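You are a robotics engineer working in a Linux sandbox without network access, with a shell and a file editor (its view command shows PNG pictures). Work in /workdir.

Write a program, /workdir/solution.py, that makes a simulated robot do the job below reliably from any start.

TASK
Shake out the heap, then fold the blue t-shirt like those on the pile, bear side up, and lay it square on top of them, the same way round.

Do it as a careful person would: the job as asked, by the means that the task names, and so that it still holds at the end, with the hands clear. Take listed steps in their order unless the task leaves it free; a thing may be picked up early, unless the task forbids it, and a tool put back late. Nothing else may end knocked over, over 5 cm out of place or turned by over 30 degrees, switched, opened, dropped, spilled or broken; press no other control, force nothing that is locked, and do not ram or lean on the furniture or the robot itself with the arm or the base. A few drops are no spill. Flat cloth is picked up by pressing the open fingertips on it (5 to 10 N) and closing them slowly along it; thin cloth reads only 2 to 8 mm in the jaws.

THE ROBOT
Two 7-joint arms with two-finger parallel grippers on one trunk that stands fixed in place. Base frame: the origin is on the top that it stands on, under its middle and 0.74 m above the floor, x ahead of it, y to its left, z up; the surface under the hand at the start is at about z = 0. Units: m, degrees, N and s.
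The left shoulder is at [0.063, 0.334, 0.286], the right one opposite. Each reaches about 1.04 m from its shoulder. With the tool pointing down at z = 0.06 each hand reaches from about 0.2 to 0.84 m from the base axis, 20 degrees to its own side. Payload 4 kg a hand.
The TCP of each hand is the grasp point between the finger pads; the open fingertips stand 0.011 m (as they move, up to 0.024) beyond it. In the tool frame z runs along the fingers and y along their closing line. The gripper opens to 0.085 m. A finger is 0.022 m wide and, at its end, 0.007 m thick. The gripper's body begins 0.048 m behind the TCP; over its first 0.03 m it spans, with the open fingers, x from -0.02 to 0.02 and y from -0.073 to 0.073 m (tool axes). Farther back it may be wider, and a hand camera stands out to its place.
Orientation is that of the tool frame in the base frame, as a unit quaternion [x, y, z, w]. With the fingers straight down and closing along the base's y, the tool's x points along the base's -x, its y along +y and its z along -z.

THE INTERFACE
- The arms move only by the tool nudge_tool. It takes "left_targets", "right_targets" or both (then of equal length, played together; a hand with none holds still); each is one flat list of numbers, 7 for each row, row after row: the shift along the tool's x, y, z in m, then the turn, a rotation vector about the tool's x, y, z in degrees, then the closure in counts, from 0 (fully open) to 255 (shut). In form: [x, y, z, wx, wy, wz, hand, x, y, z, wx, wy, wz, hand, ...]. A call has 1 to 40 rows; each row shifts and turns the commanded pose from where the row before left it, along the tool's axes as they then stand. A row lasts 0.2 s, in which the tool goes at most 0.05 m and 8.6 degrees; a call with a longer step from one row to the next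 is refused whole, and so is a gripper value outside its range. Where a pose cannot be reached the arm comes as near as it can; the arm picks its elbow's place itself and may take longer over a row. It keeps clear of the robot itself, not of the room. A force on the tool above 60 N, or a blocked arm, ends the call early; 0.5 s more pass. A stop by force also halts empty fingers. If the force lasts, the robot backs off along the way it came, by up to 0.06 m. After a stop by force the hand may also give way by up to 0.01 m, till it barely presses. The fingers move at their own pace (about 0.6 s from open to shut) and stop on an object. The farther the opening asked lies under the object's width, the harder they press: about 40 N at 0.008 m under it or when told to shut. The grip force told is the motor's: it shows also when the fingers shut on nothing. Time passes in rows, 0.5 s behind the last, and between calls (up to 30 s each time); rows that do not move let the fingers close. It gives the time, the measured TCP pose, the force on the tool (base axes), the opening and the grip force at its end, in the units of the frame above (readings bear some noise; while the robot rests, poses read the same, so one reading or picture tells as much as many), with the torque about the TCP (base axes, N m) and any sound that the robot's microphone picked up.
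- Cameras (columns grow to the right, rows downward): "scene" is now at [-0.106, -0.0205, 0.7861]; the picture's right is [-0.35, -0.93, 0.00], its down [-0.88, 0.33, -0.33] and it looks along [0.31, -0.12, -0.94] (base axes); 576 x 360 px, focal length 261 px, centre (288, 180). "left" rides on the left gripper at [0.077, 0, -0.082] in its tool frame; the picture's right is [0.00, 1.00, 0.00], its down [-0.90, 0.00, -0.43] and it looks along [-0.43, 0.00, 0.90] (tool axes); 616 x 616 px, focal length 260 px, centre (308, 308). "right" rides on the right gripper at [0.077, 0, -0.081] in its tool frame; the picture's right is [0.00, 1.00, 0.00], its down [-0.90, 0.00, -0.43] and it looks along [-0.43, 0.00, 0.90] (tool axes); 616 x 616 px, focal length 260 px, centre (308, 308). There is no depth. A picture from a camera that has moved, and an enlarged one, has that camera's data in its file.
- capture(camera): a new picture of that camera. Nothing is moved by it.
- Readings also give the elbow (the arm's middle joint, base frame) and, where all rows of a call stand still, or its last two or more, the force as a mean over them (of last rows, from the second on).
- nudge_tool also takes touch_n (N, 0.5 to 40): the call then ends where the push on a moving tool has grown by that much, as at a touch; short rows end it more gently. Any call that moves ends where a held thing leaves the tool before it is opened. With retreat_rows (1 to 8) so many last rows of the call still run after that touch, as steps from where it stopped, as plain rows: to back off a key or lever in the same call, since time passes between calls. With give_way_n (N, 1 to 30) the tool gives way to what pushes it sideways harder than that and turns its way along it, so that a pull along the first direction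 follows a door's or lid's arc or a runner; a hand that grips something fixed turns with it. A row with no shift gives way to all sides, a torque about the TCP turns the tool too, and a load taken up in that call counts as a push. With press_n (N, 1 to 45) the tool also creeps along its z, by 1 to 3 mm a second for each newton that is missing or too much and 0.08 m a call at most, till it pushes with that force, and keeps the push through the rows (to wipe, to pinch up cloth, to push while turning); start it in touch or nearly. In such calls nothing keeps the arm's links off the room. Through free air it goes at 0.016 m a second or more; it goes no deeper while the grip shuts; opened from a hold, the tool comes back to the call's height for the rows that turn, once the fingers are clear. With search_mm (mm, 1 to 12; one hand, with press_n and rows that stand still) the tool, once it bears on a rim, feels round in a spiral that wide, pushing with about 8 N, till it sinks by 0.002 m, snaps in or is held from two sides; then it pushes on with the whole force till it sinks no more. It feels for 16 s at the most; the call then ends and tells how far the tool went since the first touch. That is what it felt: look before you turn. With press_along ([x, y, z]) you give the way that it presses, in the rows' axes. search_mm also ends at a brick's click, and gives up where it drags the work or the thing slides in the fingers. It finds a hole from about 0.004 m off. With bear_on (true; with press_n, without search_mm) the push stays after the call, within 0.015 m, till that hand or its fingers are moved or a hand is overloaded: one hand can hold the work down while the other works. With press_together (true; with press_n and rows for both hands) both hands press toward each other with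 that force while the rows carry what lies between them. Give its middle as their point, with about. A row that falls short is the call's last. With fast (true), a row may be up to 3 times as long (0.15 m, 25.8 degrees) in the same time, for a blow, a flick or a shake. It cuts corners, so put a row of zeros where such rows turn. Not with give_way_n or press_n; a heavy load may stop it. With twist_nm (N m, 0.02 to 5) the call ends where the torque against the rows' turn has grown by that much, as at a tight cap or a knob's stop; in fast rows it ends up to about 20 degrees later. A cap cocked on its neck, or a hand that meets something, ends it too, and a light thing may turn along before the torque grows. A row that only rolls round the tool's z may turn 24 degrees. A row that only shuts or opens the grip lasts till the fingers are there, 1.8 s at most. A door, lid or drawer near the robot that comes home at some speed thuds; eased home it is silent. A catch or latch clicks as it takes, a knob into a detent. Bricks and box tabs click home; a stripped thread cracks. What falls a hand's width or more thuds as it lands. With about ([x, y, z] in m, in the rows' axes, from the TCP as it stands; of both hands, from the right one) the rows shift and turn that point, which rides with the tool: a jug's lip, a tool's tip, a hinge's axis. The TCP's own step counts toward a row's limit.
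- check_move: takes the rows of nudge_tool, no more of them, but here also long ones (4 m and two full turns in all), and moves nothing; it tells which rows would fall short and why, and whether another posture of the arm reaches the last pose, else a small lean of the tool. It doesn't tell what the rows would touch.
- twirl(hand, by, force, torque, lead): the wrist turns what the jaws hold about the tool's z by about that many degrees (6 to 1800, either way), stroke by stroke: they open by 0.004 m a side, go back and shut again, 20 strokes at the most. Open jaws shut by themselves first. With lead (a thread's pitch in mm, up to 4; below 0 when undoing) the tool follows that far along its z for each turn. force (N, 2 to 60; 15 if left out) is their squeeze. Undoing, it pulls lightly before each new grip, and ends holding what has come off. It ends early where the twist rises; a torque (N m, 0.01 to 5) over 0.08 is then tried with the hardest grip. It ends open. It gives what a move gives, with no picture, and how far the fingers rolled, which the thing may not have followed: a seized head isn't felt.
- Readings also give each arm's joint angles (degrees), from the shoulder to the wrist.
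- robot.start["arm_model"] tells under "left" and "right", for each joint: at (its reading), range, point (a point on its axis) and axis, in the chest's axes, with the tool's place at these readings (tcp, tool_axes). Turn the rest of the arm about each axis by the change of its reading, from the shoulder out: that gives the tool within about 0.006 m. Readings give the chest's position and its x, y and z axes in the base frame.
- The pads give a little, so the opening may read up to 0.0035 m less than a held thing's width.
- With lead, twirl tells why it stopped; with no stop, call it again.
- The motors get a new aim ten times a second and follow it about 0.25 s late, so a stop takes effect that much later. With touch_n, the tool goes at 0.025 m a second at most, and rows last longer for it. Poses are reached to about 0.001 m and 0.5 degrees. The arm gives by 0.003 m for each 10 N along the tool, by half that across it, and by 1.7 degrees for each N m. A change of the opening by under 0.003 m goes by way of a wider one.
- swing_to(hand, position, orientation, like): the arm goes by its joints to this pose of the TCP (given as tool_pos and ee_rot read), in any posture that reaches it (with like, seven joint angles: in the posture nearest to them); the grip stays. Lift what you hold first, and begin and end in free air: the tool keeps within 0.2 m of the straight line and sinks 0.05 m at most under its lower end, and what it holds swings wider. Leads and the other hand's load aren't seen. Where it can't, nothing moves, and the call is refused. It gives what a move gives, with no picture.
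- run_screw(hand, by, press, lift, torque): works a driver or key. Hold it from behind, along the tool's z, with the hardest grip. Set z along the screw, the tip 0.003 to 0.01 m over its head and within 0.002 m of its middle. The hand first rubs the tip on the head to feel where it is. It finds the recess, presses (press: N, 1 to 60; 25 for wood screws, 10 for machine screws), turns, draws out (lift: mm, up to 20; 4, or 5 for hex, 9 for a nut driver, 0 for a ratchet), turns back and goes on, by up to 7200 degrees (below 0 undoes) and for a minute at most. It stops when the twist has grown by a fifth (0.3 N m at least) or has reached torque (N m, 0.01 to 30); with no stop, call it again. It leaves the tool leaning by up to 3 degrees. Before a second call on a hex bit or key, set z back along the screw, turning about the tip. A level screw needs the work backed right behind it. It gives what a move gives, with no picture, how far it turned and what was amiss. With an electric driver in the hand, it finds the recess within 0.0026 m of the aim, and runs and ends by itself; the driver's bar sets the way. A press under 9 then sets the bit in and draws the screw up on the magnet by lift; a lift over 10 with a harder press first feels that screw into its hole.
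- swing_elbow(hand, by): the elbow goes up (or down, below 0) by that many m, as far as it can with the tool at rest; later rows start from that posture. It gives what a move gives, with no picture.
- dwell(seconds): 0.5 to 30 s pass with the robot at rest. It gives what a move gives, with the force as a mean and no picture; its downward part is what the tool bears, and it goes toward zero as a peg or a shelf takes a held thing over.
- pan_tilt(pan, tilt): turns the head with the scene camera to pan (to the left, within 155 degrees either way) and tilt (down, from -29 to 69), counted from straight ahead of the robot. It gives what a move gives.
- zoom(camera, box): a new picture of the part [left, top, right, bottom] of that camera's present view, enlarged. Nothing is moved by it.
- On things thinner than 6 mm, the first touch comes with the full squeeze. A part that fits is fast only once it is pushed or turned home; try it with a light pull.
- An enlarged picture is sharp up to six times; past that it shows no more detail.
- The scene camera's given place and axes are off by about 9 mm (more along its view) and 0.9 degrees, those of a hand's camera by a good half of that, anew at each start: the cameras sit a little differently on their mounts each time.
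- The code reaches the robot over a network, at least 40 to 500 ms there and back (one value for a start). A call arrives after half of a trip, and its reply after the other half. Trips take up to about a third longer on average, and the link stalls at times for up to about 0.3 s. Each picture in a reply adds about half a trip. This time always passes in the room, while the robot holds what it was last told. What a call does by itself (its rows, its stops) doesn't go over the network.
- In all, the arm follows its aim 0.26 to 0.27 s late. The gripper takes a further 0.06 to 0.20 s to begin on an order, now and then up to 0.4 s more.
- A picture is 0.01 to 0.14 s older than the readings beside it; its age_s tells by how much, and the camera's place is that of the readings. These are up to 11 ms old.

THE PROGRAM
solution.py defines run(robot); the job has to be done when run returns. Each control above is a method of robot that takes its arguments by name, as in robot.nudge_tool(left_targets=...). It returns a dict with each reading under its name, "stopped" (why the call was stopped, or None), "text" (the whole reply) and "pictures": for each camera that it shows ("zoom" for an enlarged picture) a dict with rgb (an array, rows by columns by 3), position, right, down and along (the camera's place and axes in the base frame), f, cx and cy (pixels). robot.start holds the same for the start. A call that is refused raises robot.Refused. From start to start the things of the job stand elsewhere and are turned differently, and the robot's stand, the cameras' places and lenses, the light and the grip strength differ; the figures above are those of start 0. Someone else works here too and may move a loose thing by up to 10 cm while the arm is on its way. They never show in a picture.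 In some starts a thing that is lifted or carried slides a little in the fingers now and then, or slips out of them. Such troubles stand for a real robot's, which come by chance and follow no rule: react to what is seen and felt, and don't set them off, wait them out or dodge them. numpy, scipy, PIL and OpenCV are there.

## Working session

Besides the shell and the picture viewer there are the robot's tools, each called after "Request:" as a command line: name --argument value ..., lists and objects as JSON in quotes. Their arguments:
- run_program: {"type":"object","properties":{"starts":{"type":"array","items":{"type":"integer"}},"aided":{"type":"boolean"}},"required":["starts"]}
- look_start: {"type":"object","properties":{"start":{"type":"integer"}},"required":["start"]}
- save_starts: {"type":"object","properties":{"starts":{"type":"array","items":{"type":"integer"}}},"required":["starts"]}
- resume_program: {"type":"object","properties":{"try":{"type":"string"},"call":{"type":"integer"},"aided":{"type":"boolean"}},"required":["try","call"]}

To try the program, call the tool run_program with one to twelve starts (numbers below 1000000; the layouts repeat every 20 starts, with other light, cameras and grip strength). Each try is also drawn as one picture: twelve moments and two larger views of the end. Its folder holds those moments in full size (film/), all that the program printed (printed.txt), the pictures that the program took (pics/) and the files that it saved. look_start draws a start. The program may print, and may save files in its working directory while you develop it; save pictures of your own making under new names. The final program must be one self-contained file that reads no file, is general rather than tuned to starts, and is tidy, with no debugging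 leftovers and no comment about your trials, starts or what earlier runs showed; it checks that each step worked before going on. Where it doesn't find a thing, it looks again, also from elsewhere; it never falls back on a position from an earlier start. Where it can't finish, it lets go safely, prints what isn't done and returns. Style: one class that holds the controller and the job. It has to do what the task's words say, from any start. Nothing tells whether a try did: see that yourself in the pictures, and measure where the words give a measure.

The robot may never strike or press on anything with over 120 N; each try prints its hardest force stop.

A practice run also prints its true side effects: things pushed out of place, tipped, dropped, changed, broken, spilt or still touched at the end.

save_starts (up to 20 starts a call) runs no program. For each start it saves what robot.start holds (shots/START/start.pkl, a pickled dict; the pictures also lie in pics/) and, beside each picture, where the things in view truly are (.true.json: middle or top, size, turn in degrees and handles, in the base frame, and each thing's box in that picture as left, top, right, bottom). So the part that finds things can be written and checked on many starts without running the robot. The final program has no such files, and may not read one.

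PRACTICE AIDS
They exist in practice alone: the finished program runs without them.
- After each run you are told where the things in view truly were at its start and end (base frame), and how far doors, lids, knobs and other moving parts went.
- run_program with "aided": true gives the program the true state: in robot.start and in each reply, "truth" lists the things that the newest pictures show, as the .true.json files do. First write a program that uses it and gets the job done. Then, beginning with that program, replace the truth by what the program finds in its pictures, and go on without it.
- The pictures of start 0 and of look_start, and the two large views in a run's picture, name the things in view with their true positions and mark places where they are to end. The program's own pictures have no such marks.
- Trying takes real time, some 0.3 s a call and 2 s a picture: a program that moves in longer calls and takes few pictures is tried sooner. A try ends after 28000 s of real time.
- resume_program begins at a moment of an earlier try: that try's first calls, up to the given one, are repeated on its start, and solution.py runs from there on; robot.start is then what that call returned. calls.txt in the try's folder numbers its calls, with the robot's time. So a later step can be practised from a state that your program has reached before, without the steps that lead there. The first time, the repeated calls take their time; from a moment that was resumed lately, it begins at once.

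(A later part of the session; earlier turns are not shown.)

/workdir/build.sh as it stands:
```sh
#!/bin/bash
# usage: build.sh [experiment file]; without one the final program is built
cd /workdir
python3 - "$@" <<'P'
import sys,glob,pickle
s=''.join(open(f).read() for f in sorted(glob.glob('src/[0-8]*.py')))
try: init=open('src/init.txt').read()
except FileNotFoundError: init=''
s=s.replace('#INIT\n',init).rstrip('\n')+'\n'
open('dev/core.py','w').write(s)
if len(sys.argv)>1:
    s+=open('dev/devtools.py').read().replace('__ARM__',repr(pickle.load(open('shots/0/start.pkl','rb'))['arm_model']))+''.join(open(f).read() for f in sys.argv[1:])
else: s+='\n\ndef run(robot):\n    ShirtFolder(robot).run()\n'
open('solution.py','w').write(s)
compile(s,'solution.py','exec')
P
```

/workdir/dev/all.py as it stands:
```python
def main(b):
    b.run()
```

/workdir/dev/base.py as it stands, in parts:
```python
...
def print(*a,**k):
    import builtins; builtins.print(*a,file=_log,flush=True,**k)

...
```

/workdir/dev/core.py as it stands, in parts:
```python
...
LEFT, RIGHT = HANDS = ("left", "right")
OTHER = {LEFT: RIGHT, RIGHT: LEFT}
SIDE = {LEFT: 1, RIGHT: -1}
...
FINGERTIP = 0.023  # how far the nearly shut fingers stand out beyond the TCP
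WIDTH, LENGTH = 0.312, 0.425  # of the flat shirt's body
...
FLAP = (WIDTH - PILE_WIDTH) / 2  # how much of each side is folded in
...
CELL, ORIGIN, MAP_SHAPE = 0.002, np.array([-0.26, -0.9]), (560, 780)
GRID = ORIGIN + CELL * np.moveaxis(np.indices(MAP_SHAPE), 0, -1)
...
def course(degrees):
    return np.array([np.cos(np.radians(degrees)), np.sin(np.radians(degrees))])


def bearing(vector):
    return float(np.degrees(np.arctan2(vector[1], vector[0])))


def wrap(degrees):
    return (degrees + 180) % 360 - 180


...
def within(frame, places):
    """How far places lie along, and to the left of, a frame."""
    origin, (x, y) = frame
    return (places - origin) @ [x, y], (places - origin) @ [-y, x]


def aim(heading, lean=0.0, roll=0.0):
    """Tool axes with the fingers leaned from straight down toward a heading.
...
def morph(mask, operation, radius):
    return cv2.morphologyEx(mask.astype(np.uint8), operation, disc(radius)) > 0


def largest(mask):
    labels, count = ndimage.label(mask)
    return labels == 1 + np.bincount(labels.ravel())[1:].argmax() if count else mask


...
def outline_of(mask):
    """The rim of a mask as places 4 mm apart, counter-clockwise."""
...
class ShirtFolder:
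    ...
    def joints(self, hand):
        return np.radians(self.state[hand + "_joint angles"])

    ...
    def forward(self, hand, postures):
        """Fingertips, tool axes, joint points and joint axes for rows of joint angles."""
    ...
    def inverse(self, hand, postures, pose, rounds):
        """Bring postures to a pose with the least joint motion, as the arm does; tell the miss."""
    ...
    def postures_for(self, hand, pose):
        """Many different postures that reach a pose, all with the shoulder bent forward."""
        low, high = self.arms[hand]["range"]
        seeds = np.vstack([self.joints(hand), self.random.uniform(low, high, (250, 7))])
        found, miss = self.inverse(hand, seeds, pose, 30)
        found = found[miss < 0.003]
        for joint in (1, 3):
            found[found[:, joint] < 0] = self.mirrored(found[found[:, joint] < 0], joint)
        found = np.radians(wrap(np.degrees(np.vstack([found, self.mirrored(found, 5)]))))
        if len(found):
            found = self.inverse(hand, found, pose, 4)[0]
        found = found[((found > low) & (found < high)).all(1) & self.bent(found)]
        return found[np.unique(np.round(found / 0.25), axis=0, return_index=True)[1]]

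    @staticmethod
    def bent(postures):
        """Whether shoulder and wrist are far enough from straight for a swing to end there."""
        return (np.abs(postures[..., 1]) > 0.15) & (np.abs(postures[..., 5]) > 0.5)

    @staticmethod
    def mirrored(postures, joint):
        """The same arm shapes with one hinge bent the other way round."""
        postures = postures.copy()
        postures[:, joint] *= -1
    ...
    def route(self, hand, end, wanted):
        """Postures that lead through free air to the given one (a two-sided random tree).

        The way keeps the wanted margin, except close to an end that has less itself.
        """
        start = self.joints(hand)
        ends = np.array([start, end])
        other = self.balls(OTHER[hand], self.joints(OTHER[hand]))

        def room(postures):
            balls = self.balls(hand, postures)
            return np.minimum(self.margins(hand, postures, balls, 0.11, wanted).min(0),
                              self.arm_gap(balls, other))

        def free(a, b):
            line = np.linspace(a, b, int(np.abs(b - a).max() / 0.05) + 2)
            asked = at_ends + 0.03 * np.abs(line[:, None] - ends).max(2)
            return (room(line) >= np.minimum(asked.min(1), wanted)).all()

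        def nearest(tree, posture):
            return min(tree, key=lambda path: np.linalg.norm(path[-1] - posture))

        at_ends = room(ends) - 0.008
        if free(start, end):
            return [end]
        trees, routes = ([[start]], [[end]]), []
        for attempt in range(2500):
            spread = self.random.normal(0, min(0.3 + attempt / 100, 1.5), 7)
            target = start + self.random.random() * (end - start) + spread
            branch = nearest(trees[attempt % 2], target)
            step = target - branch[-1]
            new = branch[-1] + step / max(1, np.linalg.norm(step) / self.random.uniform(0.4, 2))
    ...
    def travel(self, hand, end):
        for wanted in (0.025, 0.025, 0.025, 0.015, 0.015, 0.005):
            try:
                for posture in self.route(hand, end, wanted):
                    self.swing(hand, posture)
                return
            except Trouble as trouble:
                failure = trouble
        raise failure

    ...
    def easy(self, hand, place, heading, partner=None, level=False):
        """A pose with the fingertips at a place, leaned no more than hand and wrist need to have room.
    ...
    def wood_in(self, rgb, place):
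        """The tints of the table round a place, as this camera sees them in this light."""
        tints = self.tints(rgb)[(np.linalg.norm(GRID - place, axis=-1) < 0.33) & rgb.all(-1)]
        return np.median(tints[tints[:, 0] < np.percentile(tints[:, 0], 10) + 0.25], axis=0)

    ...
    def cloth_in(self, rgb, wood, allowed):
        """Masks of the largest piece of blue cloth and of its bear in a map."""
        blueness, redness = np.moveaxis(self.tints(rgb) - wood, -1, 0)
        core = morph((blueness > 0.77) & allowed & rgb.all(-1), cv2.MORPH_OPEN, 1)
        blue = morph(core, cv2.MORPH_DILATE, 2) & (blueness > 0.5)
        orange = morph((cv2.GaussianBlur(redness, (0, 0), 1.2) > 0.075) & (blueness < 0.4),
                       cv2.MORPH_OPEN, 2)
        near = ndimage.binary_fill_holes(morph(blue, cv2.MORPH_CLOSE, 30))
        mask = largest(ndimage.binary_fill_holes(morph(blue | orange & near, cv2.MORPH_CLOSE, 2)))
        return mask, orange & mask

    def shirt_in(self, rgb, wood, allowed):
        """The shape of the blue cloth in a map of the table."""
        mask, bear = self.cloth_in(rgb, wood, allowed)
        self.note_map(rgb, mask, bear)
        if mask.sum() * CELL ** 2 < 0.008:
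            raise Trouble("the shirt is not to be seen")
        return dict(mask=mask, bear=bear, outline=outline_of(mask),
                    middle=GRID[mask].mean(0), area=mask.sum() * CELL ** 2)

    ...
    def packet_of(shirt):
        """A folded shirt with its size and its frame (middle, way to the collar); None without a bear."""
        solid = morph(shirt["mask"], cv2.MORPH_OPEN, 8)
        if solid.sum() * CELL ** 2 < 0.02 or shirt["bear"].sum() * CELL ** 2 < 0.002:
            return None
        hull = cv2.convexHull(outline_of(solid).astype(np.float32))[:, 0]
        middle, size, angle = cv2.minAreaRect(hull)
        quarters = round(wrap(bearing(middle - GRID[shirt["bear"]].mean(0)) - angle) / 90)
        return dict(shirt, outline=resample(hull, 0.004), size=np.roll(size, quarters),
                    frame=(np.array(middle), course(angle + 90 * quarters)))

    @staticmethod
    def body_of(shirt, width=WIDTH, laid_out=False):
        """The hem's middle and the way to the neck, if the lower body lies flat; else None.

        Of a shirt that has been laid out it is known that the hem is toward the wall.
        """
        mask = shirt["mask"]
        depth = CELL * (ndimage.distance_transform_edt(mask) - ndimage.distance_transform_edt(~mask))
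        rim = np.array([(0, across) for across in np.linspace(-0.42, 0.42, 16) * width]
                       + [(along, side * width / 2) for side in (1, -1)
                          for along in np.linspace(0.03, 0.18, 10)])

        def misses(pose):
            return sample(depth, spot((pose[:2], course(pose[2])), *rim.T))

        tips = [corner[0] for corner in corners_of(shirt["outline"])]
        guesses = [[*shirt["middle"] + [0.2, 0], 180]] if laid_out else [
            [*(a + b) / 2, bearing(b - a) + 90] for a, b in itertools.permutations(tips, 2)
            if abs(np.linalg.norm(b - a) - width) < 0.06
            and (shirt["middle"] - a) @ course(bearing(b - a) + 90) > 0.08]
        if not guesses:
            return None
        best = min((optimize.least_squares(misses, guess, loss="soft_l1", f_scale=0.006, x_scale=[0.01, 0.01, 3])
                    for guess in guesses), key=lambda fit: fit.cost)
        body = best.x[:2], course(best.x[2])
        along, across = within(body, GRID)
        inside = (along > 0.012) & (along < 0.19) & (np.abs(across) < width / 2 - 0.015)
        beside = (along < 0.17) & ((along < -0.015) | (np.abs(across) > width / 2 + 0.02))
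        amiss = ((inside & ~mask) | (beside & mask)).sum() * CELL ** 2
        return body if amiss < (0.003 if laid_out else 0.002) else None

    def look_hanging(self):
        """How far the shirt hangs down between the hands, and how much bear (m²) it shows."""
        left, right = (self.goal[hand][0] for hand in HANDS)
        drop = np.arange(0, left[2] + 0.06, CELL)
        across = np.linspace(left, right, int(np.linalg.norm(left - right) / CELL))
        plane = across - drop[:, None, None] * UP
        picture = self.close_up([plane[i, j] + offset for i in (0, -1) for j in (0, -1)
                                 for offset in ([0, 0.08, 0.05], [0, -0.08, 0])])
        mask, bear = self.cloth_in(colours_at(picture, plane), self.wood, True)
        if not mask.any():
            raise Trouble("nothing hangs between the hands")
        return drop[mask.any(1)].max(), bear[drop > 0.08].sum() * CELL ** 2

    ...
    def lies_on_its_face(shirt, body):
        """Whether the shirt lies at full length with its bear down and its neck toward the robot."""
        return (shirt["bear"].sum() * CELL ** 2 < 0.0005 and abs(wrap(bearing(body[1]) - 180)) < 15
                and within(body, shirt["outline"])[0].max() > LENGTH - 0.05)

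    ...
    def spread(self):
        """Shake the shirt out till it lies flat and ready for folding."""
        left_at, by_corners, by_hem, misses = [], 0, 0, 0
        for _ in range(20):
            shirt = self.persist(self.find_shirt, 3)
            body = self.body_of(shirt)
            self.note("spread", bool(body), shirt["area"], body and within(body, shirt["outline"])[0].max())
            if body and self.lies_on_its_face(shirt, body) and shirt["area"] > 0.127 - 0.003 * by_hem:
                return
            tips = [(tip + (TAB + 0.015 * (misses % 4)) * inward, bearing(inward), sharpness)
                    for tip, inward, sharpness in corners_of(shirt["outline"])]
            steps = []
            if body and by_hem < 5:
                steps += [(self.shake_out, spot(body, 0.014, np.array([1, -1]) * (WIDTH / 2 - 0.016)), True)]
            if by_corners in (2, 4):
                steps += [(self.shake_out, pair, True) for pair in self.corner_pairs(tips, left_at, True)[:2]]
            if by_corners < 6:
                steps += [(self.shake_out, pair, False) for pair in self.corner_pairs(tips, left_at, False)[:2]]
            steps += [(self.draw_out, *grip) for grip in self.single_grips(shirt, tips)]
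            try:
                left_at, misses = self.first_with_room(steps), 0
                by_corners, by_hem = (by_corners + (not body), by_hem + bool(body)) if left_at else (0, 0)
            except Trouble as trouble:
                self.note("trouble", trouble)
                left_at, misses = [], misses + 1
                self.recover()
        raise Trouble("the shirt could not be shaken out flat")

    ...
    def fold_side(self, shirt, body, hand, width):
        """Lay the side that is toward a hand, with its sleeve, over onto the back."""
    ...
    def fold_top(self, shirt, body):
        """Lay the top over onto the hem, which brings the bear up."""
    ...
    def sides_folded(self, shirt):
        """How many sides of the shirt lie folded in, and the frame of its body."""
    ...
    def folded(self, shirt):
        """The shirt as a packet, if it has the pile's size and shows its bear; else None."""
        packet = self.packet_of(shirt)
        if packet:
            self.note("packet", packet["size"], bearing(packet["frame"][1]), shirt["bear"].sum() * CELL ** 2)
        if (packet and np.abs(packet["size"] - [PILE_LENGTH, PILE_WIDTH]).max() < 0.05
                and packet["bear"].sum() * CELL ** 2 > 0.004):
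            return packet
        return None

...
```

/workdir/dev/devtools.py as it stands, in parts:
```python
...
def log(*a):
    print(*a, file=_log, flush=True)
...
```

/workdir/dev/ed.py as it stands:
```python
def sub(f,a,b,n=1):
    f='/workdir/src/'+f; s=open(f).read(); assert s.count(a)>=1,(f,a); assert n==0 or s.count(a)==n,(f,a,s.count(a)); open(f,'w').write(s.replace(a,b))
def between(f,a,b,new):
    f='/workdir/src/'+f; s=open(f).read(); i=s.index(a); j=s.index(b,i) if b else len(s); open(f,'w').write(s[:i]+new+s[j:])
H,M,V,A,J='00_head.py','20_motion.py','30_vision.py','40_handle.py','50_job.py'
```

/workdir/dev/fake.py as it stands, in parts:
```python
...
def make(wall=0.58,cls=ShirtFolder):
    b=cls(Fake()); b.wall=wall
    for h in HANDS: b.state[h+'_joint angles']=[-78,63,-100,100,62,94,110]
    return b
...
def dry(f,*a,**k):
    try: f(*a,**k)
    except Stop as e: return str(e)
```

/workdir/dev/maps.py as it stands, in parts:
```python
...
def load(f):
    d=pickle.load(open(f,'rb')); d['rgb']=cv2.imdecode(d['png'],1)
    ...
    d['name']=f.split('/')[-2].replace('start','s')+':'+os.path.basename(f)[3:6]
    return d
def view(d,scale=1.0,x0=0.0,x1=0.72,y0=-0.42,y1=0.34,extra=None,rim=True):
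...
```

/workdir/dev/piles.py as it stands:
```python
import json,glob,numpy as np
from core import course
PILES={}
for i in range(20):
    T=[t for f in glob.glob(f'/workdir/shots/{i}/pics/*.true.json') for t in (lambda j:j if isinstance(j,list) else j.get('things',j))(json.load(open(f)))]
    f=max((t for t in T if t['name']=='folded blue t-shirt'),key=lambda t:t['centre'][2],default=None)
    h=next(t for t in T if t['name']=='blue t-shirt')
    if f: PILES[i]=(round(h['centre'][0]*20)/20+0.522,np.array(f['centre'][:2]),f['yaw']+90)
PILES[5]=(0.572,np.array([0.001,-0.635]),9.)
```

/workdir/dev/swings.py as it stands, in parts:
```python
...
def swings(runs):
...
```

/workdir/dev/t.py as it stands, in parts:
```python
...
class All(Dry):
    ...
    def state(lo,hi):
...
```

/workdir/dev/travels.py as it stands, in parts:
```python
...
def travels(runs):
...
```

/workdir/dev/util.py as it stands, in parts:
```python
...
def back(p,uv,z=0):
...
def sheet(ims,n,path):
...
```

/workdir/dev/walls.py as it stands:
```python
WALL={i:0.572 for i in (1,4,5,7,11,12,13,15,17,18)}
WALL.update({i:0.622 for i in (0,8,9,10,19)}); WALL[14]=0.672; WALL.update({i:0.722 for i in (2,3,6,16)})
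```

```bash
cd /workdir; cp -r src /tmp/src_023; nproc; python3 - <<'E'
import sys; sys.path.insert(0,'dev')
from ed import *
sub(M,'''        found = found[((found > low) & (found < high)).all(1) & self.bent(found)]
''','''        found = found[((found > low) & (found < high)).all(1) & self.bent(found) & (found[:, 2] < 0.45)]
''')
sub(M,'all with the shoulder bent forward."""','all with the elbow forward or outward."""')
sub(M,'''            return (room(line) >= np.minimum(asked.min(1), wanted)).all()
''','''            return ((straying(line) <= bounds).all()
                    and (room(line) >= np.minimum(asked.min(1), wanted)).all())
''')
sub(M,'''        def free(a, b):
''','''        def straying(postures):
            x, y, z = self.forward(hand, postures)[0].T
            return np.c_[0.12 - x, np.abs(y) - 0.85, z - 0.5, 0.3 * (0.1 - postures[:, 1])]

        def free(a, b):
''')
sub(M,'''        at_ends = room(ends) - 0.008
''','''        at_ends, bounds = room(ends) - 0.008, np.maximum(straying(ends).max(0) + 0.05, 0)
''')
sub(M,'''        The way keeps the wanted margin, except close to an end that has less itself.
''','''        The way keeps the wanted margin, except close to an end that has less itself,
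        and it keeps the hand low over the table and the upper arm from leaning back.
''')
E
./build.sh dev/all.py; cat > /tmp/b3.py <<'E'
import os; os.environ['OMP_NUM_THREADS']=os.environ['OPENBLAS_NUM_THREADS']='1'
import sys; sys.path.insert(0,'/workdir/dev')
from fake import *
from travels import *
from multiprocessing import Pool
T=[t for t in travels(['020','023']) if t['other'] is not None and (len(t['via'])>=5 or 'get_ready' in t['who']) and t['end'][2]<26 and (t['a'][2]<50 or 'get_ready' in t['who'])]
def job(t):
    b=make(t['wall']); h=LEFT if t['h']=='l' else RIGHT; b.state[h+'_joint angles']=t['a']; b.state[OTHER[h]+'_joint angles']=t['other']; t0=time.time()
    for k,w in enumerate((0.025,0.015,0.015,0.005,0.005)):
        try: r=b.route(h,np.radians(t['end']),w); return k,len(r),round(time.time()-t0,1),int(np.degrees(np.abs(np.diff([b.joints(h)]+r,axis=0)).max(1).sum()))
        except Trouble: pass
    return 9,0,round(time.time()-t0,1),0
with Pool() as p: R=p.map(job,T,1)
print(len(T),np.bincount([r[0] for r in R]))
for t,r in zip(T,R):
    if r[0]>0: print(t['d'],t['n'],t['who'][-9:],t['h'],t['a'],t['end'][[0,5]],r)
E
python3 /tmp/b3.py | cut -c1-140
```

```text
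2
165 [149  13   3]
/020_start15 430 park<look r [  91   29   16  110    7   11 -104] [-86  94] (1, 5, 1.3, 224)
/020_start17 5 get_ready l [ 70  34  14  90  -8  70 138] [-87  94] (1, 4, 1.2, 225)
/020_start17 132 park<look r [ 92  28  16 114   1   8 -98] [-86  94] (1, 4, 1.2, 210)
/020_start17 855 park<look r [ 93  29  18 114  -8   5 -91] [-86  94] (1, 4, 1.1, 211)
/020_start18 112 park<look r [ 93  28  18 118 -30   1 -62] [-86  94] (1, 4, 1.2, 212)
/020_start18 380 park<look r [  90   28   15  114    6    6 -113] [-86  94] (1, 5, 1.3, 218)
s/020_start5 407 park<look r [  86   28   10  113   12    8 -102] [-86  94] (1, 4, 1.2, 205)
s/020_start7 685 park<look l [ 23  52 -34 132 -46 -82  46] [-86 -94] (1, 5, 1.6, 161)
023_start101 5 get_ready l [ 74  34  28  84 -15  72 142] [-85  94] (2, 4, 2.7, 263)
023_start105 6 get_ready l [ 71  30  30  93 -14  69 146] [-83  94] (1, 5, 1.2, 272)
023_start105 217 park<look l [-12  54 -37 138  10 -60  48] [-86 -94] (2, 4, 2.8, 217)
023_start111 5 get_ready l [ 61  28   4  89  -3  69 134] [-82  94] (2, 5, 2.1, 273)
023_start111 193 park<look l [-25  54 -51 135   5 -41  41] [-86 -94] (1, 3, 1.3, 206)
023_start113 6 get_ready l [ 78  31  37  92 -17  70 149] [-87  94] (1, 5, 1.4, 241)
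023_start117 6 get_ready l [ 72  33  16  91  -9  70 139] [-89  94] (1, 5, 1.7, 274)
023_start118 6 get_ready l [ 69  30  16  90 167 -70 -40] [-85 -94] (1, 6, 1.5, 334)
```

```bash
cd /workdir; cat > /tmp/b4.py <<'E'
import sys; sys.path.insert(0,'/workdir/dev')
from fake import *
from swings import *
S=swings(['020','023']); b=make(); R=[]
for s in S:
    h=LEFT if s['h']=='l' else RIGHT; p,t,P,_=b.forward(h,np.radians([s['like'],s['got']])); tcp=p[0]-FINGERTIP*t[0][:,2]
    R.append((P[0,3,2]-tcp[2],P[0,3,2]-P[0,5,2],P[0,3,2],np.abs(s['like']-s['got']).max(),np.linalg.norm(P[0,3]-P[1,3]),P[1,3,2]-P[0,3,2],P[1,3,2]-tcp[2]))
R=np.array(R)
for c,edges in ((0,[-1,-.2,-.1,-.05,0,.05,.1,.2,1]),(1,[-1,-.25,-.2,-.15,-.1,-.05,0,1]),(2,[0,.2,.25,.3,.35,.4,.5,1])):
    print('col',c)
    for lo,hi in zip(edges,edges[1:]):
        m=(R[:,c]>=lo)&(R[:,c]<hi)
        if m.any(): print('  ',lo,m.sum(),(R[m,3]>10).sum(),'elbow dev p50/p90/max',np.percentile(R[m,4],[50,90,100]))
print(R[R[:,3]>10])
E
python3 /tmp/b4.py
```

```text
col 0
   -1 22 5 elbow dev p50/p90/max [0.007 0.249 0.419]
   -0.2 17 3 elbow dev p50/p90/max [0.005 0.187 0.461]
   -0.1 13 5 elbow dev p50/p90/max [0.014 0.253 0.61 ]
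   -0.05 15 5 elbow dev p50/p90/max [0.036 0.101 0.132]
   0 31 0 elbow dev p50/p90/max [0.011 0.03  0.042]
   0.05 61 1 elbow dev p50/p90/max [0.016 0.03  0.193]
   0.1 294 0 elbow dev p50/p90/max [0.016 0.026 0.047]
   0.2 4596 0 elbow dev p50/p90/max [0.015 0.023 0.046]
col 1
   -1 11 2 elbow dev p50/p90/max [0.005 0.254 0.345]
   -0.25 17 6 elbow dev p50/p90/max [0.014 0.191 0.461]
   -0.2 51 2 elbow dev p50/p90/max [0.016 0.036 0.157]
   -0.15 131 4 elbow dev p50/p90/max [0.02  0.033 0.61 ]
   -0.1 317 2 elbow dev p50/p90/max [0.016 0.026 0.419]
   -0.05 1678 2 elbow dev p50/p90/max [0.016 0.023 0.203]
   0 2844 1 elbow dev p50/p90/max [0.015 0.023 0.193]
col 2
   0 6 1 elbow dev p50/p90/max [0.035 0.087 0.136]
   0.2 31 5 elbow dev p50/p90/max [0.023 0.082 0.274]
   0.25 55 1 elbow dev p50/p90/max [0.022 0.032 0.114]
   0.3 70 3 elbow dev p50/p90/max [0.023 0.033 0.321]
   0.35 200 0 elbow dev p50/p90/max [0.016 0.03  0.047]
   0.4 2514 4 elbow dev p50/p90/max [0.016 0.023 0.61 ]
   0.5 2173 5 elbow dev p50/p90/max [0.012 0.023 0.419]
[[ -0.072  -0.181   0.233  28.      0.157   0.147   0.075]
 [ -0.218  -0.282   0.561  81.      0.345   0.049  -0.169]
 [ -0.013  -0.134   0.211  12.      0.072   0.066   0.053]
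 [ -0.089  -0.212   0.217  57.      0.274   0.239   0.15 ]
 [ -0.142  -0.143   0.313  62.      0.321   0.28    0.138]
 [ -0.022  -0.133   0.335  11.      0.056   0.051   0.029]
 [ -0.056  -0.216   0.196  25.      0.136   0.111   0.054]
 [ -0.011  -0.21    0.275  18.      0.114   0.082   0.07 ]
 [ -0.046  -0.168   0.247  14.      0.082   0.074   0.028]
 [ -0.198  -0.208   0.231  17.      0.098   0.067  -0.131]
 [  0.082   0.134   0.456  37.      0.193   0.135   0.217]
 [ -0.269  -0.266   0.504  46.      0.254   0.082  -0.187]
 [ -0.076  -0.079   0.473  23.      0.168   0.101   0.025]
 [ -0.154  -0.214   0.49   90.      0.461   0.147  -0.006]
 [ -0.246  -0.027   0.57   39.      0.203   0.058  -0.188]
 [ -0.049  -0.033   0.336  24.      0.132   0.126   0.078]
 [ -0.379  -0.094   0.517 187.      0.419   0.115  -0.264]
 [ -0.075  -0.128   0.44  179.      0.61    0.107   0.032]
 [ -0.543  -0.243   0.585  13.      0.051   0.029  -0.514]]
```

```bash
cd /workdir; python3 - <<'E'
import sys; sys.path.insert(0,'dev')
from ed import *
sub(M,'''            x, y, z = self.forward(hand, postures)[0].T
            return np.c_[0.12 - x, np.abs(y) - 0.85, z - 0.5, 0.3 * (0.1 - postures[:, 1])]
''','''            tips, _, points, _ = self.forward(hand, postures)
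            return np.c_[0.12 - tips[:, 0], np.abs(tips[:, 1]) - 0.85,
                         3 * (tips[:, 2] + 0.11 - points[:, 3, 2]), 0.3 * (0.1 - postures[:, 1])]
''')
sub(M,'''        and it keeps the hand low over the table and the upper arm from leaning back.
''','''        and the hand stays over the table and below the elbow, or a swing would raise that.
''')
sub(M,'for wanted in (0.025, 0.025, 0.025, 0.015, 0.015, 0.005):','for wanted in np.linspace(0.025, 0.005, 9):')
E
./build.sh dev/all.py; sed -i 's/(0.025,0.015,0.015,0.005,0.005)/np.linspace(0.025,0.005,9)/; s/r\[0\]>0/r[0]>1/' /tmp/b3.py; python3 /tmp/b3.py | cut -c1-140
```

```text
165 [147  11   4   2   0   0   0   1]
s/020_start5 407 park<look r [  86   28   10  113   12    8 -102] [-86  94] (2, 4, 2.4, 261)
s/020_start9 158 ach<pinch r [ -79   60  -97  100   59   91 -101] [ 48 103] (2, 2, 2.0, 154)
023_start101 5 get_ready l [ 74  34  28  84 -15  72 142] [-85  94] (3, 5, 3.4, 225)
023_start105 6 get_ready l [ 71  30  30  93 -14  69 146] [-83  94] (2, 6, 2.5, 280)
023_start105 217 park<look l [-12  54 -37 138  10 -60  48] [-86 -94] (7, 3, 6.5, 157)
023_start111 193 park<look l [-25  54 -51 135   5 -41  41] [-86 -94] (3, 2, 3.2, 187)
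023_start118 6 get_ready l [ 69  30  16  90 167 -70 -40] [-85 -94] (2, 5, 2.5, 413)
```

```bash
cd /workdir; python3 - <<'E'
import sys; sys.path.insert(0,'dev')
from ed import *
between(M,'    def park(self, *hands):','    def easy(','''    def retire(self, hand):
        """Go beside the work and out of the head camera's view, the wrist bent as it is."""
        pose = np.array([self.wall - 0.22, 0.56 * SIDE[hand], 0.18]), aim(-135 * SIDE[hand])
        if np.linalg.norm(self.goal[hand][0] - pose[0]) > 0.03:
            now = self.joints(hand)
            (rest,), _ = self.inverse(hand, np.radians([[-70.0, 65, -95, 100, 65, 90, 100]]), pose, 20)
            if now[5] < 0:
                rest[4:6] = rest[4] - np.pi, -rest[5]
            self.travel(hand, np.r_[rest[:6], np.clip(now[6], -2, 2)])

    def park(self):
        """Retire both hands, the right one first if it bars the left one's way."""
        with contextlib.suppress(Trouble):
            self.retire(LEFT)
        self.retire(RIGHT)
        self.retire(LEFT)

''')
E
./build.sh dev/all.py; cat > dev/replan.py <<'E'
import os; os.environ['OMP_NUM_THREADS']=os.environ['OPENBLAS_NUM_THREADS']='1'
import sys,re; sys.path.insert(0,'/workdir/dev')
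from maps import *
from fake import *
from multiprocessing import Pool
class All(Dry):
    def first_with_room(s,steps): s.out=[dry(m,*a) for m,*a in steps]
def job(f):
    D=load(f); b=make(D['wall'],All); b.lane=D['lane']; b.pile=D['pile']; b.note=lambda *a:0
    sh=dict(mask=D['mask'],bear=D['bear'],outline=outline_of(D['mask']),middle=GRID[D['mask']].mean(0))
    if b.folded(sh): return
    c,body=b.sides_folded(sh)
    if str(c) not in sys.argv[2]: return
    b.fold_top(sh,body) if c==2 else b.fold_side(sh,body,HANDS[c],WIDTH-c*FLAP)
    return f"{D['name']} {c} wall {D['wall']:.3f} x {sh['outline'][:,0].min():.3f} {sh['outline'][:,0].max():.3f} y {sh['middle'][1]:.3f} "+' || '.join(o[:int(sys.argv[3])] for o in b.out)
F=[f'{d}/map{int(m.group(1)):03d}.pkl' for d in sorted(glob.glob(f'/workdir/runs/{sys.argv[1]}_start*')) for l in open(d+'/log.txt') if (m:=re.match(r'\[(\d+)\] zoom.*fold_up',l))]
with Pool() as p: print(*[r for r in p.map(job,F,1) if r],sep='\n')
E
python3 dev/replan.py 023 2 75
```

```text
023_s100:177 2 wall 0.618 x 0.173 0.605 y -0.026 0.017 #1 0.7s l:wall@21/22=0.021 [0,0,0,0,0,0,0] r:strain@17/22=0.017 [0,0, || 0.023 #1 0.9s l:wall@27/28=0.023 [0,0,0,0,1,2,5] r:wall@27/28=0.025 [0,0,0, || 0.019 #1 0.7s l:wall@18/19=0.023 [0,0,0,0,0,0,0] r:joint@2/19=0.019 [0,0,0,
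023_s101:215 2 wall 0.574 x 0.113 0.554 y -0.026 0.019 #1 0.9s l:wall@21/22=0.022 [1,1,4,6,5,4,3] r:joint@3/22=0.019 [4,2,3, || 0.019 #1 0.9s l:shelf@17/27=0.019 [1,2,3,4,6,6,8] r:wall@26/27=0.024 [0,0,1 || NONE 0.4s
023_s103:172 2 wall 0.724 x 0.225 0.674 y -0.066 0.029 #1 0.7s l:wall@21/22=0.029 [0,0,0,0,0,0,0] r:strain@21/22=0.031 [0,0, || 0.020 #1 0.8s l:shelf@24/26=0.020 [0,0,0,0,0,0,0] r:wall@25/26=0.028 [0,0,0 || 0.026 #1 0.7s l:wall@17/18=0.026 [0,0,0,0,0,0,0] r:wall@17/18=0.028 [0,0,0,
023_s104:177 2 wall 0.570 x 0.162 0.567 y -0.000 0.021 #1 0.7s l:shelf@14/22=0.021 [0,0,0,0,0,0,0] r:wall@21/22=0.023 [0,0,0 || 0.019 #1 1.0s l:wall@25/26=0.019 [3,0,4,6,6,9,12] r:strain@20/26=0.026 [1,0 || 0.020 #1 0.8s l:wall@18/19=0.027 [0,0,0,0,1,2,6] r:joint@3/19=0.020 [8,5,5,
023_s105:206 2 wall 0.574 x 0.118 0.550 y -0.000 0.021 #1 0.9s l:shelf@15/22=0.021 [2,0,1,2,3,1,2] r:joint@2/22=0.022 [5,3,2 || 0.018 #1 1.0s l:wall@25/26=0.025 [2,0,1,2,3,5,6] r:strain@20/26=0.018 [2,1, || 0.016 #0 1.2s l:joint@3/22=0.025 [9,8,3,2,2,4,5] r:post@3/22=0.016 [11,9,14
023_s107:205 2 wall 0.572 x 0.105 0.552 y -0.034 0.012 #1 1.9s l:strain@16/23=0.012 [3,5,7,6,6,6,6] r:joint@1/23=0.013 [2,2, || 0.020 #1 1.0s l:shelf@16/26=0.020 [1,3,5,5,5,4,11] r:low@6/26=0.021 [2,2,4, || NONE 0.4s
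023_s111:182 2 wall 0.574 x 0.140 0.555 y -0.015 0.023 #1 1.0s l:shelf@19/22=0.023 [0,0,1,2,2,1,4] r:strain@16/22=0.027 [0,0 || 0.022 #1 1.0s l:wall@25/26=0.023 [3,3,4,5,3,2,8] r:wall@25/26=0.022 [0,0,0, || 0.021 #1 0.9s l:joint@3/19=0.021 [16,9,4,1,3,5,11] r:joint@2/19=0.026 [7,7,
023_s112:196 2 wall 0.572 x 0.100 0.551 y -0.032 0.023 #1 1.1s l:shelf@16/23=0.024 [1,0,2,2,5,5,7] r:wall@22/23=0.023 [17,15 || 0.019 #1 1.2s l:shelf@18/28=0.026 [0,1,1,1,5,1,1] r:joint@25/28=0.019 [0,1, || NONE 0.4s
023_s113:190 2 wall 0.574 x 0.135 0.568 y -0.028 0.024 #1 0.9s l:low@3/22=0.024 [2,2,3,3,4,7,7] r:wall@21/22=0.026 [2,2,1,1, || 0.018 #1 1.1s l:shelf@17/28=0.024 [0,1,1,2,4,3,4] r:joint@25/28=0.018 [1,1, || 0.015 #1 1.0s l:joint@3/20=0.018 [16,1,4,5,5,8,9] r:joint@3/20=0.015 [14,9,
023_s115:193 2 wall 0.572 x 0.115 0.558 y -0.044 0.021 #1 1.1s l:wall@21/22=0.021 [3,3,7,6,5,3,8] r:joint@3/22=0.023 [6,3,2, || 0.022 #1 1.3s l:shelf@18/28=0.026 [0,1,2,2,5,3,6] r:joint@25/28=0.022 [0,0, || 0.014 #1 1.4s l:joint@3/21=0.023 [15,17,6,1,1,3,7] r:joint@3/21=0.014 [23,1
023_s117:202 2 wall 0.572 x 0.147 0.557 y -0.008 0.022 #1 0.9s l:handle@0/22=0.022 [0,1,2,3,4,4,5] r:wall@21/22=0.025 [0,0,0 || 0.019 #1 0.9s l:wall@25/26=0.019 [3,2,2,3,5,5,13] r:wall@25/26=0.022 [0,0,1 || 0.019 #1 0.7s l:shelf@16/19=0.020 [4,4,3,2,3,4,4] r:strain@15/19=0.019 [7,8
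023_s118:212 2 wall 0.572 x 0.116 0.561 y -0.021 0.022 #1 0.8s l:wall@21/22=0.024 [2,0,1,4,2,4,7] r:low@3/22=0.022 [3,1,2,1, || 0.019 #1 1.0s l:wall@25/26=0.021 [8,4,8,12,10,7,12] r:strain@19/26=0.019 [0 || 0.008 #1 1.6s l:joint@4/23=0.014 [28,11,9,5,3,4,6] r:strain@19/23=0.008 [20
```

```bash
cd /workdir; python3 dev/replan.py 023 01 9; python3 dev/replan.py 020 01 9 | grep -v 'wall 0.57'; python3 dev/t.py | grep -v 'view\|^ ' | cut -c1-50
```

```text
023_s100:134 0 wall 0.618 x 0.168 0.587 y -0.018 0.021 #0  || 0.020 #0  || 0.022 #0 
023_s100:154 1 wall 0.618 x 0.171 0.600 y -0.065 0.022 #3  || 0.022 #3  || 0.021 #3 
023_s101:168 0 wall 0.574 x 0.110 0.544 y -0.015 0.022 #0  || 0.019 #0  || 0.023 #0 
023_s101:194 1 wall 0.574 x 0.114 0.548 y -0.059 0.022 #3  || 0.023 #3  || 0.024 #3 
023_s103:132 0 wall 0.724 x 0.223 0.666 y -0.064 0.024 #0  || 0.022 #0  || 0.019 #0 
023_s103:150 1 wall 0.724 x 0.223 0.668 y -0.102 0.019 #2  || 0.022 #3  || 0.025 #2 
023_s104:132 0 wall 0.570 x 0.156 0.556 y -0.001 0.019 #0  || 0.018 #0  || 0.023 #0 
023_s104:155 1 wall 0.570 x 0.161 0.565 y -0.043 0.024 #3  || 0.021 #3  || 0.024 #3 
023_s105:163 0 wall 0.574 x 0.114 0.540 y 0.001 0.021 #0  || 0.018 #0  || 0.023 #0 
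023_s105:185 1 wall 0.574 x 0.115 0.550 y -0.041 0.025 #3  || 0.023 #3  || 0.024 #3 
023_s107:158 0 wall 0.572 x 0.104 0.548 y -0.028 0.022 #0  || 0.022 #0  || 0.023 #0 
023_s107:181 1 wall 0.572 x 0.104 0.550 y -0.071 0.019 #3  || 0.023 #3  || 0.019 #3 
023_s111:138 0 wall 0.574 x 0.136 0.554 y -0.018 0.022 #0  || 0.020 #0  || 0.021 #0 
023_s111:160 1 wall 0.574 x 0.136 0.559 y -0.051 0.020 #3  || 0.023 #3  || 0.019 #3 
023_s112:152 0 wall 0.572 x 0.097 0.540 y -0.028 0.021 #0  || 0.024 #0  || 0.022 #0 
023_s112:174 1 wall 0.572 x 0.099 0.544 y -0.069 0.024 #3  || 0.023 #3  || 0.023 #3 
023_s113:142 0 wall 0.574 x 0.130 0.548 y -0.038 0.023 #0  || 0.023 #0  || 0.021 #0 
023_s113:166 1 wall 0.574 x 0.132 0.554 y -0.076 0.016 #3  || 0.019 #3  || 0.015 #3 
023_s115:147 0 wall 0.572 x 0.114 0.544 y -0.037 0.021 #0  || 0.018 #0  || 0.018 #0 
023_s115:171 1 wall 0.572 x 0.114 0.561 y -0.082 0.021 #3  || 0.023 #3  || 0.022 #3 
023_s117:163 0 wall 0.572 x 0.143 0.534 y -0.002 0.019 #0  || 0.022 #0  || 0.022 #0 
023_s117:181 1 wall 0.572 x 0.144 0.544 y -0.048 0.022 #3  || 0.023 #3  || 0.022 #3 
023_s118:163 0 wall 0.572 x 0.118 0.548 y -0.019 0.022 #0  || 0.023 #0  || 0.022 #0 
023_s118:187 1 wall 0.572 x 0.115 0.559 y -0.057 0.021 #3  || 0.022 #3  || 0.026 #3 
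020_s10:152 0 wall 0.622 x 0.149 0.592 y -0.007 0.020 #0  || 0.022 #0  || 0.021 #0 
020_s10:176 1 wall 0.622 x 0.151 0.598 y -0.047 0.023 #3  || 0.024 #3  || 0.023 #3 
020_s16:137 0 wall 0.724 x 0.219 0.664 y -0.052 0.024 #0  || 0.022 #0  || 0.020 #0 
020_s16:157 1 wall 0.724 x 0.220 0.666 y -0.091 0.024 #2  || 0.025 #3  || 0.020 #2 
020_s6:139 0 wall 0.720 x 0.240 0.668 y -0.054 0.024 #0  || 0.019 #0  || 0.025 #0 
020_s6:159 1 wall 0.720 x 0.240 0.685 y -0.098 0.023 #2  || 0.025 #3  || 0.018 #2 
020_s6:630 0 wall 0.720 x 0.230 0.666 y -0.058 0.024 #0  || 0.024 #0  || 0.018 #0 
020_s6:649 1 wall 0.720 x 0.230 0.673 y -0.099 0.021 #2  || 0.024 #3  || 0.020 #2 
020_s9:152 0 wall 0.622 x 0.161 0.601 y -0.009 0.024 #0  || 0.017 #0  || 0.024 #0 
020_s9:179 1 wall 0.622 x 0.163 0.602 y -0.044 0.022 #3  || 0.023 #3  || 0.019 #3 
wall 0.572 -0.01
D 0.029 #5 1.3s l:wall@36/37=0.029 [0,0,0,0,0,0,0,
side1
side2
top
wall 0.572 -0.08
D 0.024 #5 1.3s l:wall@3/38=0.024 [0,0,0,0,0,0,0,0
side1
side2
top
wall 0.722 -0.03
D 0.019 #0 1.8s l:wall@3/41=0.019 [4,1,3,1,1,0,0,0
side1
side2
top
0 [ 0.07  -0.556] 11 0.034 #1 0.3s r:joint@42/44=0
1 [-0.011 -0.568] -22 0.032 #1 0.3s r:joint@11/48=
2 [ 0.253 -0.599] 21 0.041 #1 0.3s r:strain@14/44=
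3 [ 0.246 -0.612] -29 0.025 #0 0.5s r:shelf@18/54=
5 [ 0.001 -0.635] 9 0.031 #1 0.3s r:joint@14/45=0.
6 [ 0.194 -0.617] 27 0.039 #1 0.3s r:strain@17/41=
7 [-0.027 -0.576] 15 0.019 #1 0.3s r:joint@41/42=0
8 [ 0.077 -0.575] -9 0.034 #1 0.3s r:shelf@0/48=0.
9 [ 0.072 -0.561] 17 0.034 #1 0.2s r:joint@37/41=0
10 [ 0.082 -0.535] 0 0.033 #1 0.2s r:joint@44/46=0
11 [ 0.067 -0.559] 1 0.034 #1 0.3s r:joint@12/46=0
13 [ 0.074 -0.551] 14 0.034 #1 0.3s r:joint@13/43=
14 [ 0.194 -0.525] -1 0.033 #1 0.3s r:joint@46/48=
15 [-0.007 -0.575] 3 0.032 #1 0.3s r:joint@19/46=0
16 [ 0.135 -0.613] 25 0.019 #1 0.3s r:shelf@12/41=
17 [ 0.091 -0.591] 18 0.036 #1 0.3s r:joint@39/44=
18 [-0.012 -0.594] -21 0.032 #1 0.3s r:joint@13/48
```

```bash
cd /workdir; cat > /tmp/b5.py <<'E'
import os; os.environ['OMP_NUM_THREADS']=os.environ['OPENBLAS_NUM_THREADS']='1'
import sys,re,json; sys.path.insert(0,'/workdir/dev')
from maps import *
from fake import *
b=make()
for d in sorted(glob.glob('/workdir/runs/023_start*'))+sorted(glob.glob('/workdir/runs/020_start*')):
    L=open(d+'/log.txt').read().split('\n'); n=0; cur=None
    for l in L:
        m=re.match(r'\[(\d+)\]',l)
        if m: n=int(m.group(1))
        if 'NOTE spread' in l:
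            D=load(f'{d}/map{n:03d}.pkl'); t=[t for t in D['truth'] if t['name']=='blue t-shirt'][0]
            sh=dict(mask=D['mask'],bear=D['bear'],outline=outline_of(D['mask']),middle=GRID[D['mask']].mean(0)); body=b.body_of(sh) if 'True' in l else None
            if body: C=np.array(t['own_corners'][:2])[:,:2]; al=np.round(1000*within(body,C)[0]).astype(int)
            if cur and len(cur)>2 and body and abs(wrap(bearing(body[1])-180))<20: print(d[-12:],n,*cur[1:],'->',al)
            cur=[(body,C),f'dir {bearing(body[1]):.0f} corners {al}'] if body else None
        if 'sleeves' in l: cur=None
        if cur and 'nudge_tool' in l and ' pinch<shake_out' in l and max(float(x) for x in re.findall(r' w (\S+)',l))<0.02:
            for h,w,j in re.findall(r'\| ([lr]) .*? w (\S+) .*? q (\[.*?\])',l):
                p,T,_,_=b.forward(LEFT if h=='l' else RIGHT,np.radians([json.loads(j)])); body,C=cur[0]
                cur.append(f'{h}: jaws {abs(T[0][:2,1]@body[1]):.1f} in {1000*within(body,p[0,:2])[0]:.0f} w {1000*float(w):.1f}')
E
python3 /tmp/b5.py
```

```text
023_start100 133 dir 1 corners [ 4 -1] l: jaws 1.0 in 13 w 6.1 r: jaws 1.0 in 16 w 7.2 -> [29 37]
023_start101 142 dir 4 corners [-6 -2] l: jaws 1.0 in 7 w 2.4 r: jaws 1.0 in 17 w 5.4 -> [45 25]
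023_start101 167 dir 179 corners [45 25] l: jaws 0.0 in 8 w 2.4 r: jaws 0.0 in 10 w 2.2 -> [43  9]
023_start103 131 dir -102 corners [3 2] l: jaws 1.0 in 13 w 3.8 r: jaws 1.0 in 11 w 3.0 -> [ 5 10]
023_start104 131 dir -0 corners [-8 -1] l: jaws 0.0 in 13 w 5.4 r: jaws 0.0 in 10 w 2.7 -> [57 35]
023_start105 141 dir -5 corners [5 0] l: jaws 1.0 in 14 w 3.7 r: jaws 1.0 in 16 w 3.3 -> [33 20]
023_start105 162 dir 177 corners [33 20] l: jaws 0.0 in 15 w 5.3 r: jaws 0.0 in 10 w 2.4 -> [32 30]
023_start107 157 dir -102 corners [4 0] l: jaws 0.0 in 10 w 3.0 r: jaws 0.0 in 11 w 3.1 -> [-9 -6]
023_start111 137 dir 3 corners [24  4] l: jaws 1.0 in 17 w 4.2 r: jaws 1.0 in 14 w 4.8 -> [33 42]
023_start112 151 dir -99 corners [2 2] l: jaws 0.0 in 5 w 2.9 r: jaws 0.0 in 8 w 2.6 -> [-3 -1]
023_start113 141 dir 2 corners [-9 -2] l: jaws 1.0 in 18 w 3.4 r: jaws 1.0 in 19 w 3.7 -> [33 30]
023_start115 146 dir -101 corners [-10   2] l: jaws 0.0 in 17 w 2.5 r: jaws 0.0 in 13 w 1.9 -> [-14 -11]
023_start117 137 dir 2 corners [40 27] l: jaws 1.0 in 17 w 3.1 r: jaws 1.0 in 15 w 7.1 -> [55 26]
023_start117 162 dir 176 corners [55 26] l: jaws 0.0 in 17 w 7.2 r: jaws 0.0 in 9 w 3.3 -> [61 36]
023_start118 162 dir -101 corners [ 0 -3] l: jaws 1.0 in 15 w 3.0 r: jaws 1.0 in 13 w 3.2 -> [-2 10]
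```

```bash
cd /workdir; python3 - <<'E'
import sys; sys.path.insert(0,'dev')
from ed import *
sub(V,'''        return mask, orange & mask
''','''        return mask, morph(mask & (blueness < 0.35), cv2.MORPH_OPEN, 3)
''')
between(V,'''        solid = morph(shirt["mask"], cv2.MORPH_OPEN, 8)''','''    @staticmethod
    def body_of''','''        solid = morph(shirt["mask"], cv2.MORPH_OPEN, 8)
        if area_of(solid) < 0.02:
            return None
        mask = cv2.fillConvexPoly(np.zeros(MAP_SHAPE), cv2.convexHull(np.argwhere(solid.T)), 1) > 0
        bear = largest(morph(mask & ~shirt["mask"] | shirt["bear"], cv2.MORPH_OPEN, 4))
        if area_of(bear) < 0.0015:
            return None
        outline = outline_of(mask)
        middle, size, angle = cv2.minAreaRect(outline.astype(np.float32))
        quarters = round(wrap(bearing(middle - GRID[bear].mean(0)) - angle) / 90)
        return dict(shirt, bear=bear, outline=outline, size=np.roll(size, quarters),
                    frame=(np.array(middle), course(angle + 90 * quarters)))

''')
sub(H,'''def largest(mask):''','''def area_of(mask):
    return mask.sum() * CELL ** 2


def largest(mask):''')
sub(V,'if mask.sum() * CELL ** 2 < 0.008','if area_of(mask) < 0.008')
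sub(V,'''        return dict(mask=mask, bear=bear, outline=outline_of(mask),
                    middle=GRID[mask].mean(0), area=mask.sum() * CELL ** 2)''','''        return dict(mask=mask, bear=bear, outline=outline_of(mask), middle=GRID[mask].mean(0))''')
sub(V,'amiss = ((inside & ~mask) | (beside & mask)).sum() * CELL ** 2','amiss = area_of((inside & ~mask) | (beside & mask))')
sub(V,'bear[drop > 0.08].sum() * CELL ** 2','area_of(bear[drop > 0.08])')
sub(J,'shirt["bear"].sum() * CELL ** 2 < 0.0005','area_of(shirt["bear"]) < 0.0005')
sub(J,'shirt["area"]','area_of(shirt["mask"])',0)
sub(J,'shirt["bear"].sum() * CELL ** 2)','area_of(packet["bear"]))')
sub(J,'packet["bear"].sum() * CELL ** 2 > 0.004','area_of(packet["bear"]) > 0.003')
E
./build.sh dev/all.py; cat > /tmp/b6.py <<'E'
import sys,re; sys.path.insert(0,'/workdir/dev')
from maps import *
from fake import *
b=make(); b.note_map=b.note=lambda *a:0; ims=[]; E=[]
for d in sorted(glob.glob('/workdir/runs/023_start*')):
    out=[]; seen=False
    for l in open(d+'/log.txt'):
        m=re.match(r'\[(\d+)\] (capture|zoom)',l)
        if not m: continue
        n=int(m.group(1))
        if 'look_down' in l and 'fetch' not in l:
            D=load(f'{d}/map{n+1:03d}.pkl'); c=GRID[D['mask']].mean(0)
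            sh=b.shirt_in(D['rgb'],b.wood_in(D['rgb'],c+[.08,.12]),np.linalg.norm(GRID-c,axis=-1)<0.3); P=b.packet_of(sh)
            if 'check_stack' in l:
                if seen: continue
                seen=True; out.append(f"S{area_of(P['bear']):.4f}"); x,y=c
                def ex(im,px):
                    for M,col in ((P['bear'],(0,255,0)),(P['mask'],(0,255,255))):
                        for p in GRID[M&~morph(M,cv2.MORPH_ERODE,1)]: cv2.circle(im,px(p),0,col,-1)
                ims.append(view(D,1.5,x-0.17,x+0.17,y-0.17,y+0.17,rim=False,extra=ex)[:250,:250])
            else:
                t=max((t for t in D['truth'] if t['name'].startswith('folded')),key=lambda t:t['centre'][2])
                E.append([*1000*(P['frame'][0]-t['centre'][:2]),wrap(bearing(P['frame'][1])-t['yaw']-90),*1000*P['size'],1e4*area_of(P['bear'])])
        elif '<look<' in l:
            D=load(f'{d}/map{n:03d}.pkl')
            try: sh=b.shirt_in(D['rgb'],D['wood'],(GRID[...,0]<D['wall']+.03)&(np.linalg.norm(GRID-D['pile'][0],axis=-1)>0.2))
            except Trouble: continue
            P='fold_up' in l and b.folded(sh)
            out.append(f"{1e4*area_of(D['bear']):.0f}>{1e4*area_of(sh['bear']):.0f}"+(f" P{area_of(P['bear']):.4f}" if P else ''))
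    print(d[-3:],*out)
print(np.percentile(E,[0,50,100],axis=0)); util.sheet(ims,6,'/workdir/pics/a.png')
E
python3 /tmp/b6.py
```

```text
100 0>0 3>4 0>0 0>0 0>0 0>0 0>0 0>0 70>70 P0.0080 72>72 S0.0055
101 2>1 0>0 0>0 0>0 0>0 0>0 0>0 0>0 0>0 43>54 P0.0085 43>71 S0.0067
103 3>4 79>86 26>28 0>0 0>0 0>0 0>0 0>0 79>85 P0.0084 79>85 S0.0052
104 0>2 0>0 0>0 0>0 0>0 0>0 0>0 0>0 61>64 P0.0068 62>64 S0.0046 10>7 0>0 0>0 0>0 61>62
105 1>1 0>0 0>0 0>0 0>0 0>0 0>0 0>0 0>0 64>66 P0.0074 64>66 S0.0057
107 2>1 78>81 24>24 0>0 0>0 0>0 0>0 0>0 67>71 P0.0071 67>71 S0.0055
111 0>0 4>4 0>0 0>0 0>0 0>0 0>0 0>0 53>53 P0.0057 53>53 S0.0047 11>12 27>27 0>0 1>0 0>0 0>0
112 0>0 0>0 0>0 0>0 0>0 0>0 0>0 0>0 71>80 P0.0079 68>80 S0.0057
113 1>1 0>0 0>0 0>0 0>0 0>0 0>0 0>0 60>63 P0.0070 60>63 S0.0052
115 1>1 33>34 16>17 0>0 0>0 0>0 0>0 0>0 70>71 P0.0077 70>70 S0.0053
117 2>0 0>0 0>0 0>0 0>0 0>0 0>0 0>0 0>0 57>60 P0.0063 57>60 S0.0043 40>41 72>76 14>14
118 2>1 32>32 7>5 0>0 0>0 0>0 0>0 0>0 73>76 P0.0075 73>76 S0.0044 39>41 4>4 0>0
[[ -6.951 -11.514  -1.321 207.158 175.106  68.48 ]
 [  2.487  -0.204  -0.047 217.417 182.276  77.16 ]
 [ 15.318   6.908   1.    225.999 188.118  81.8  ]]
```

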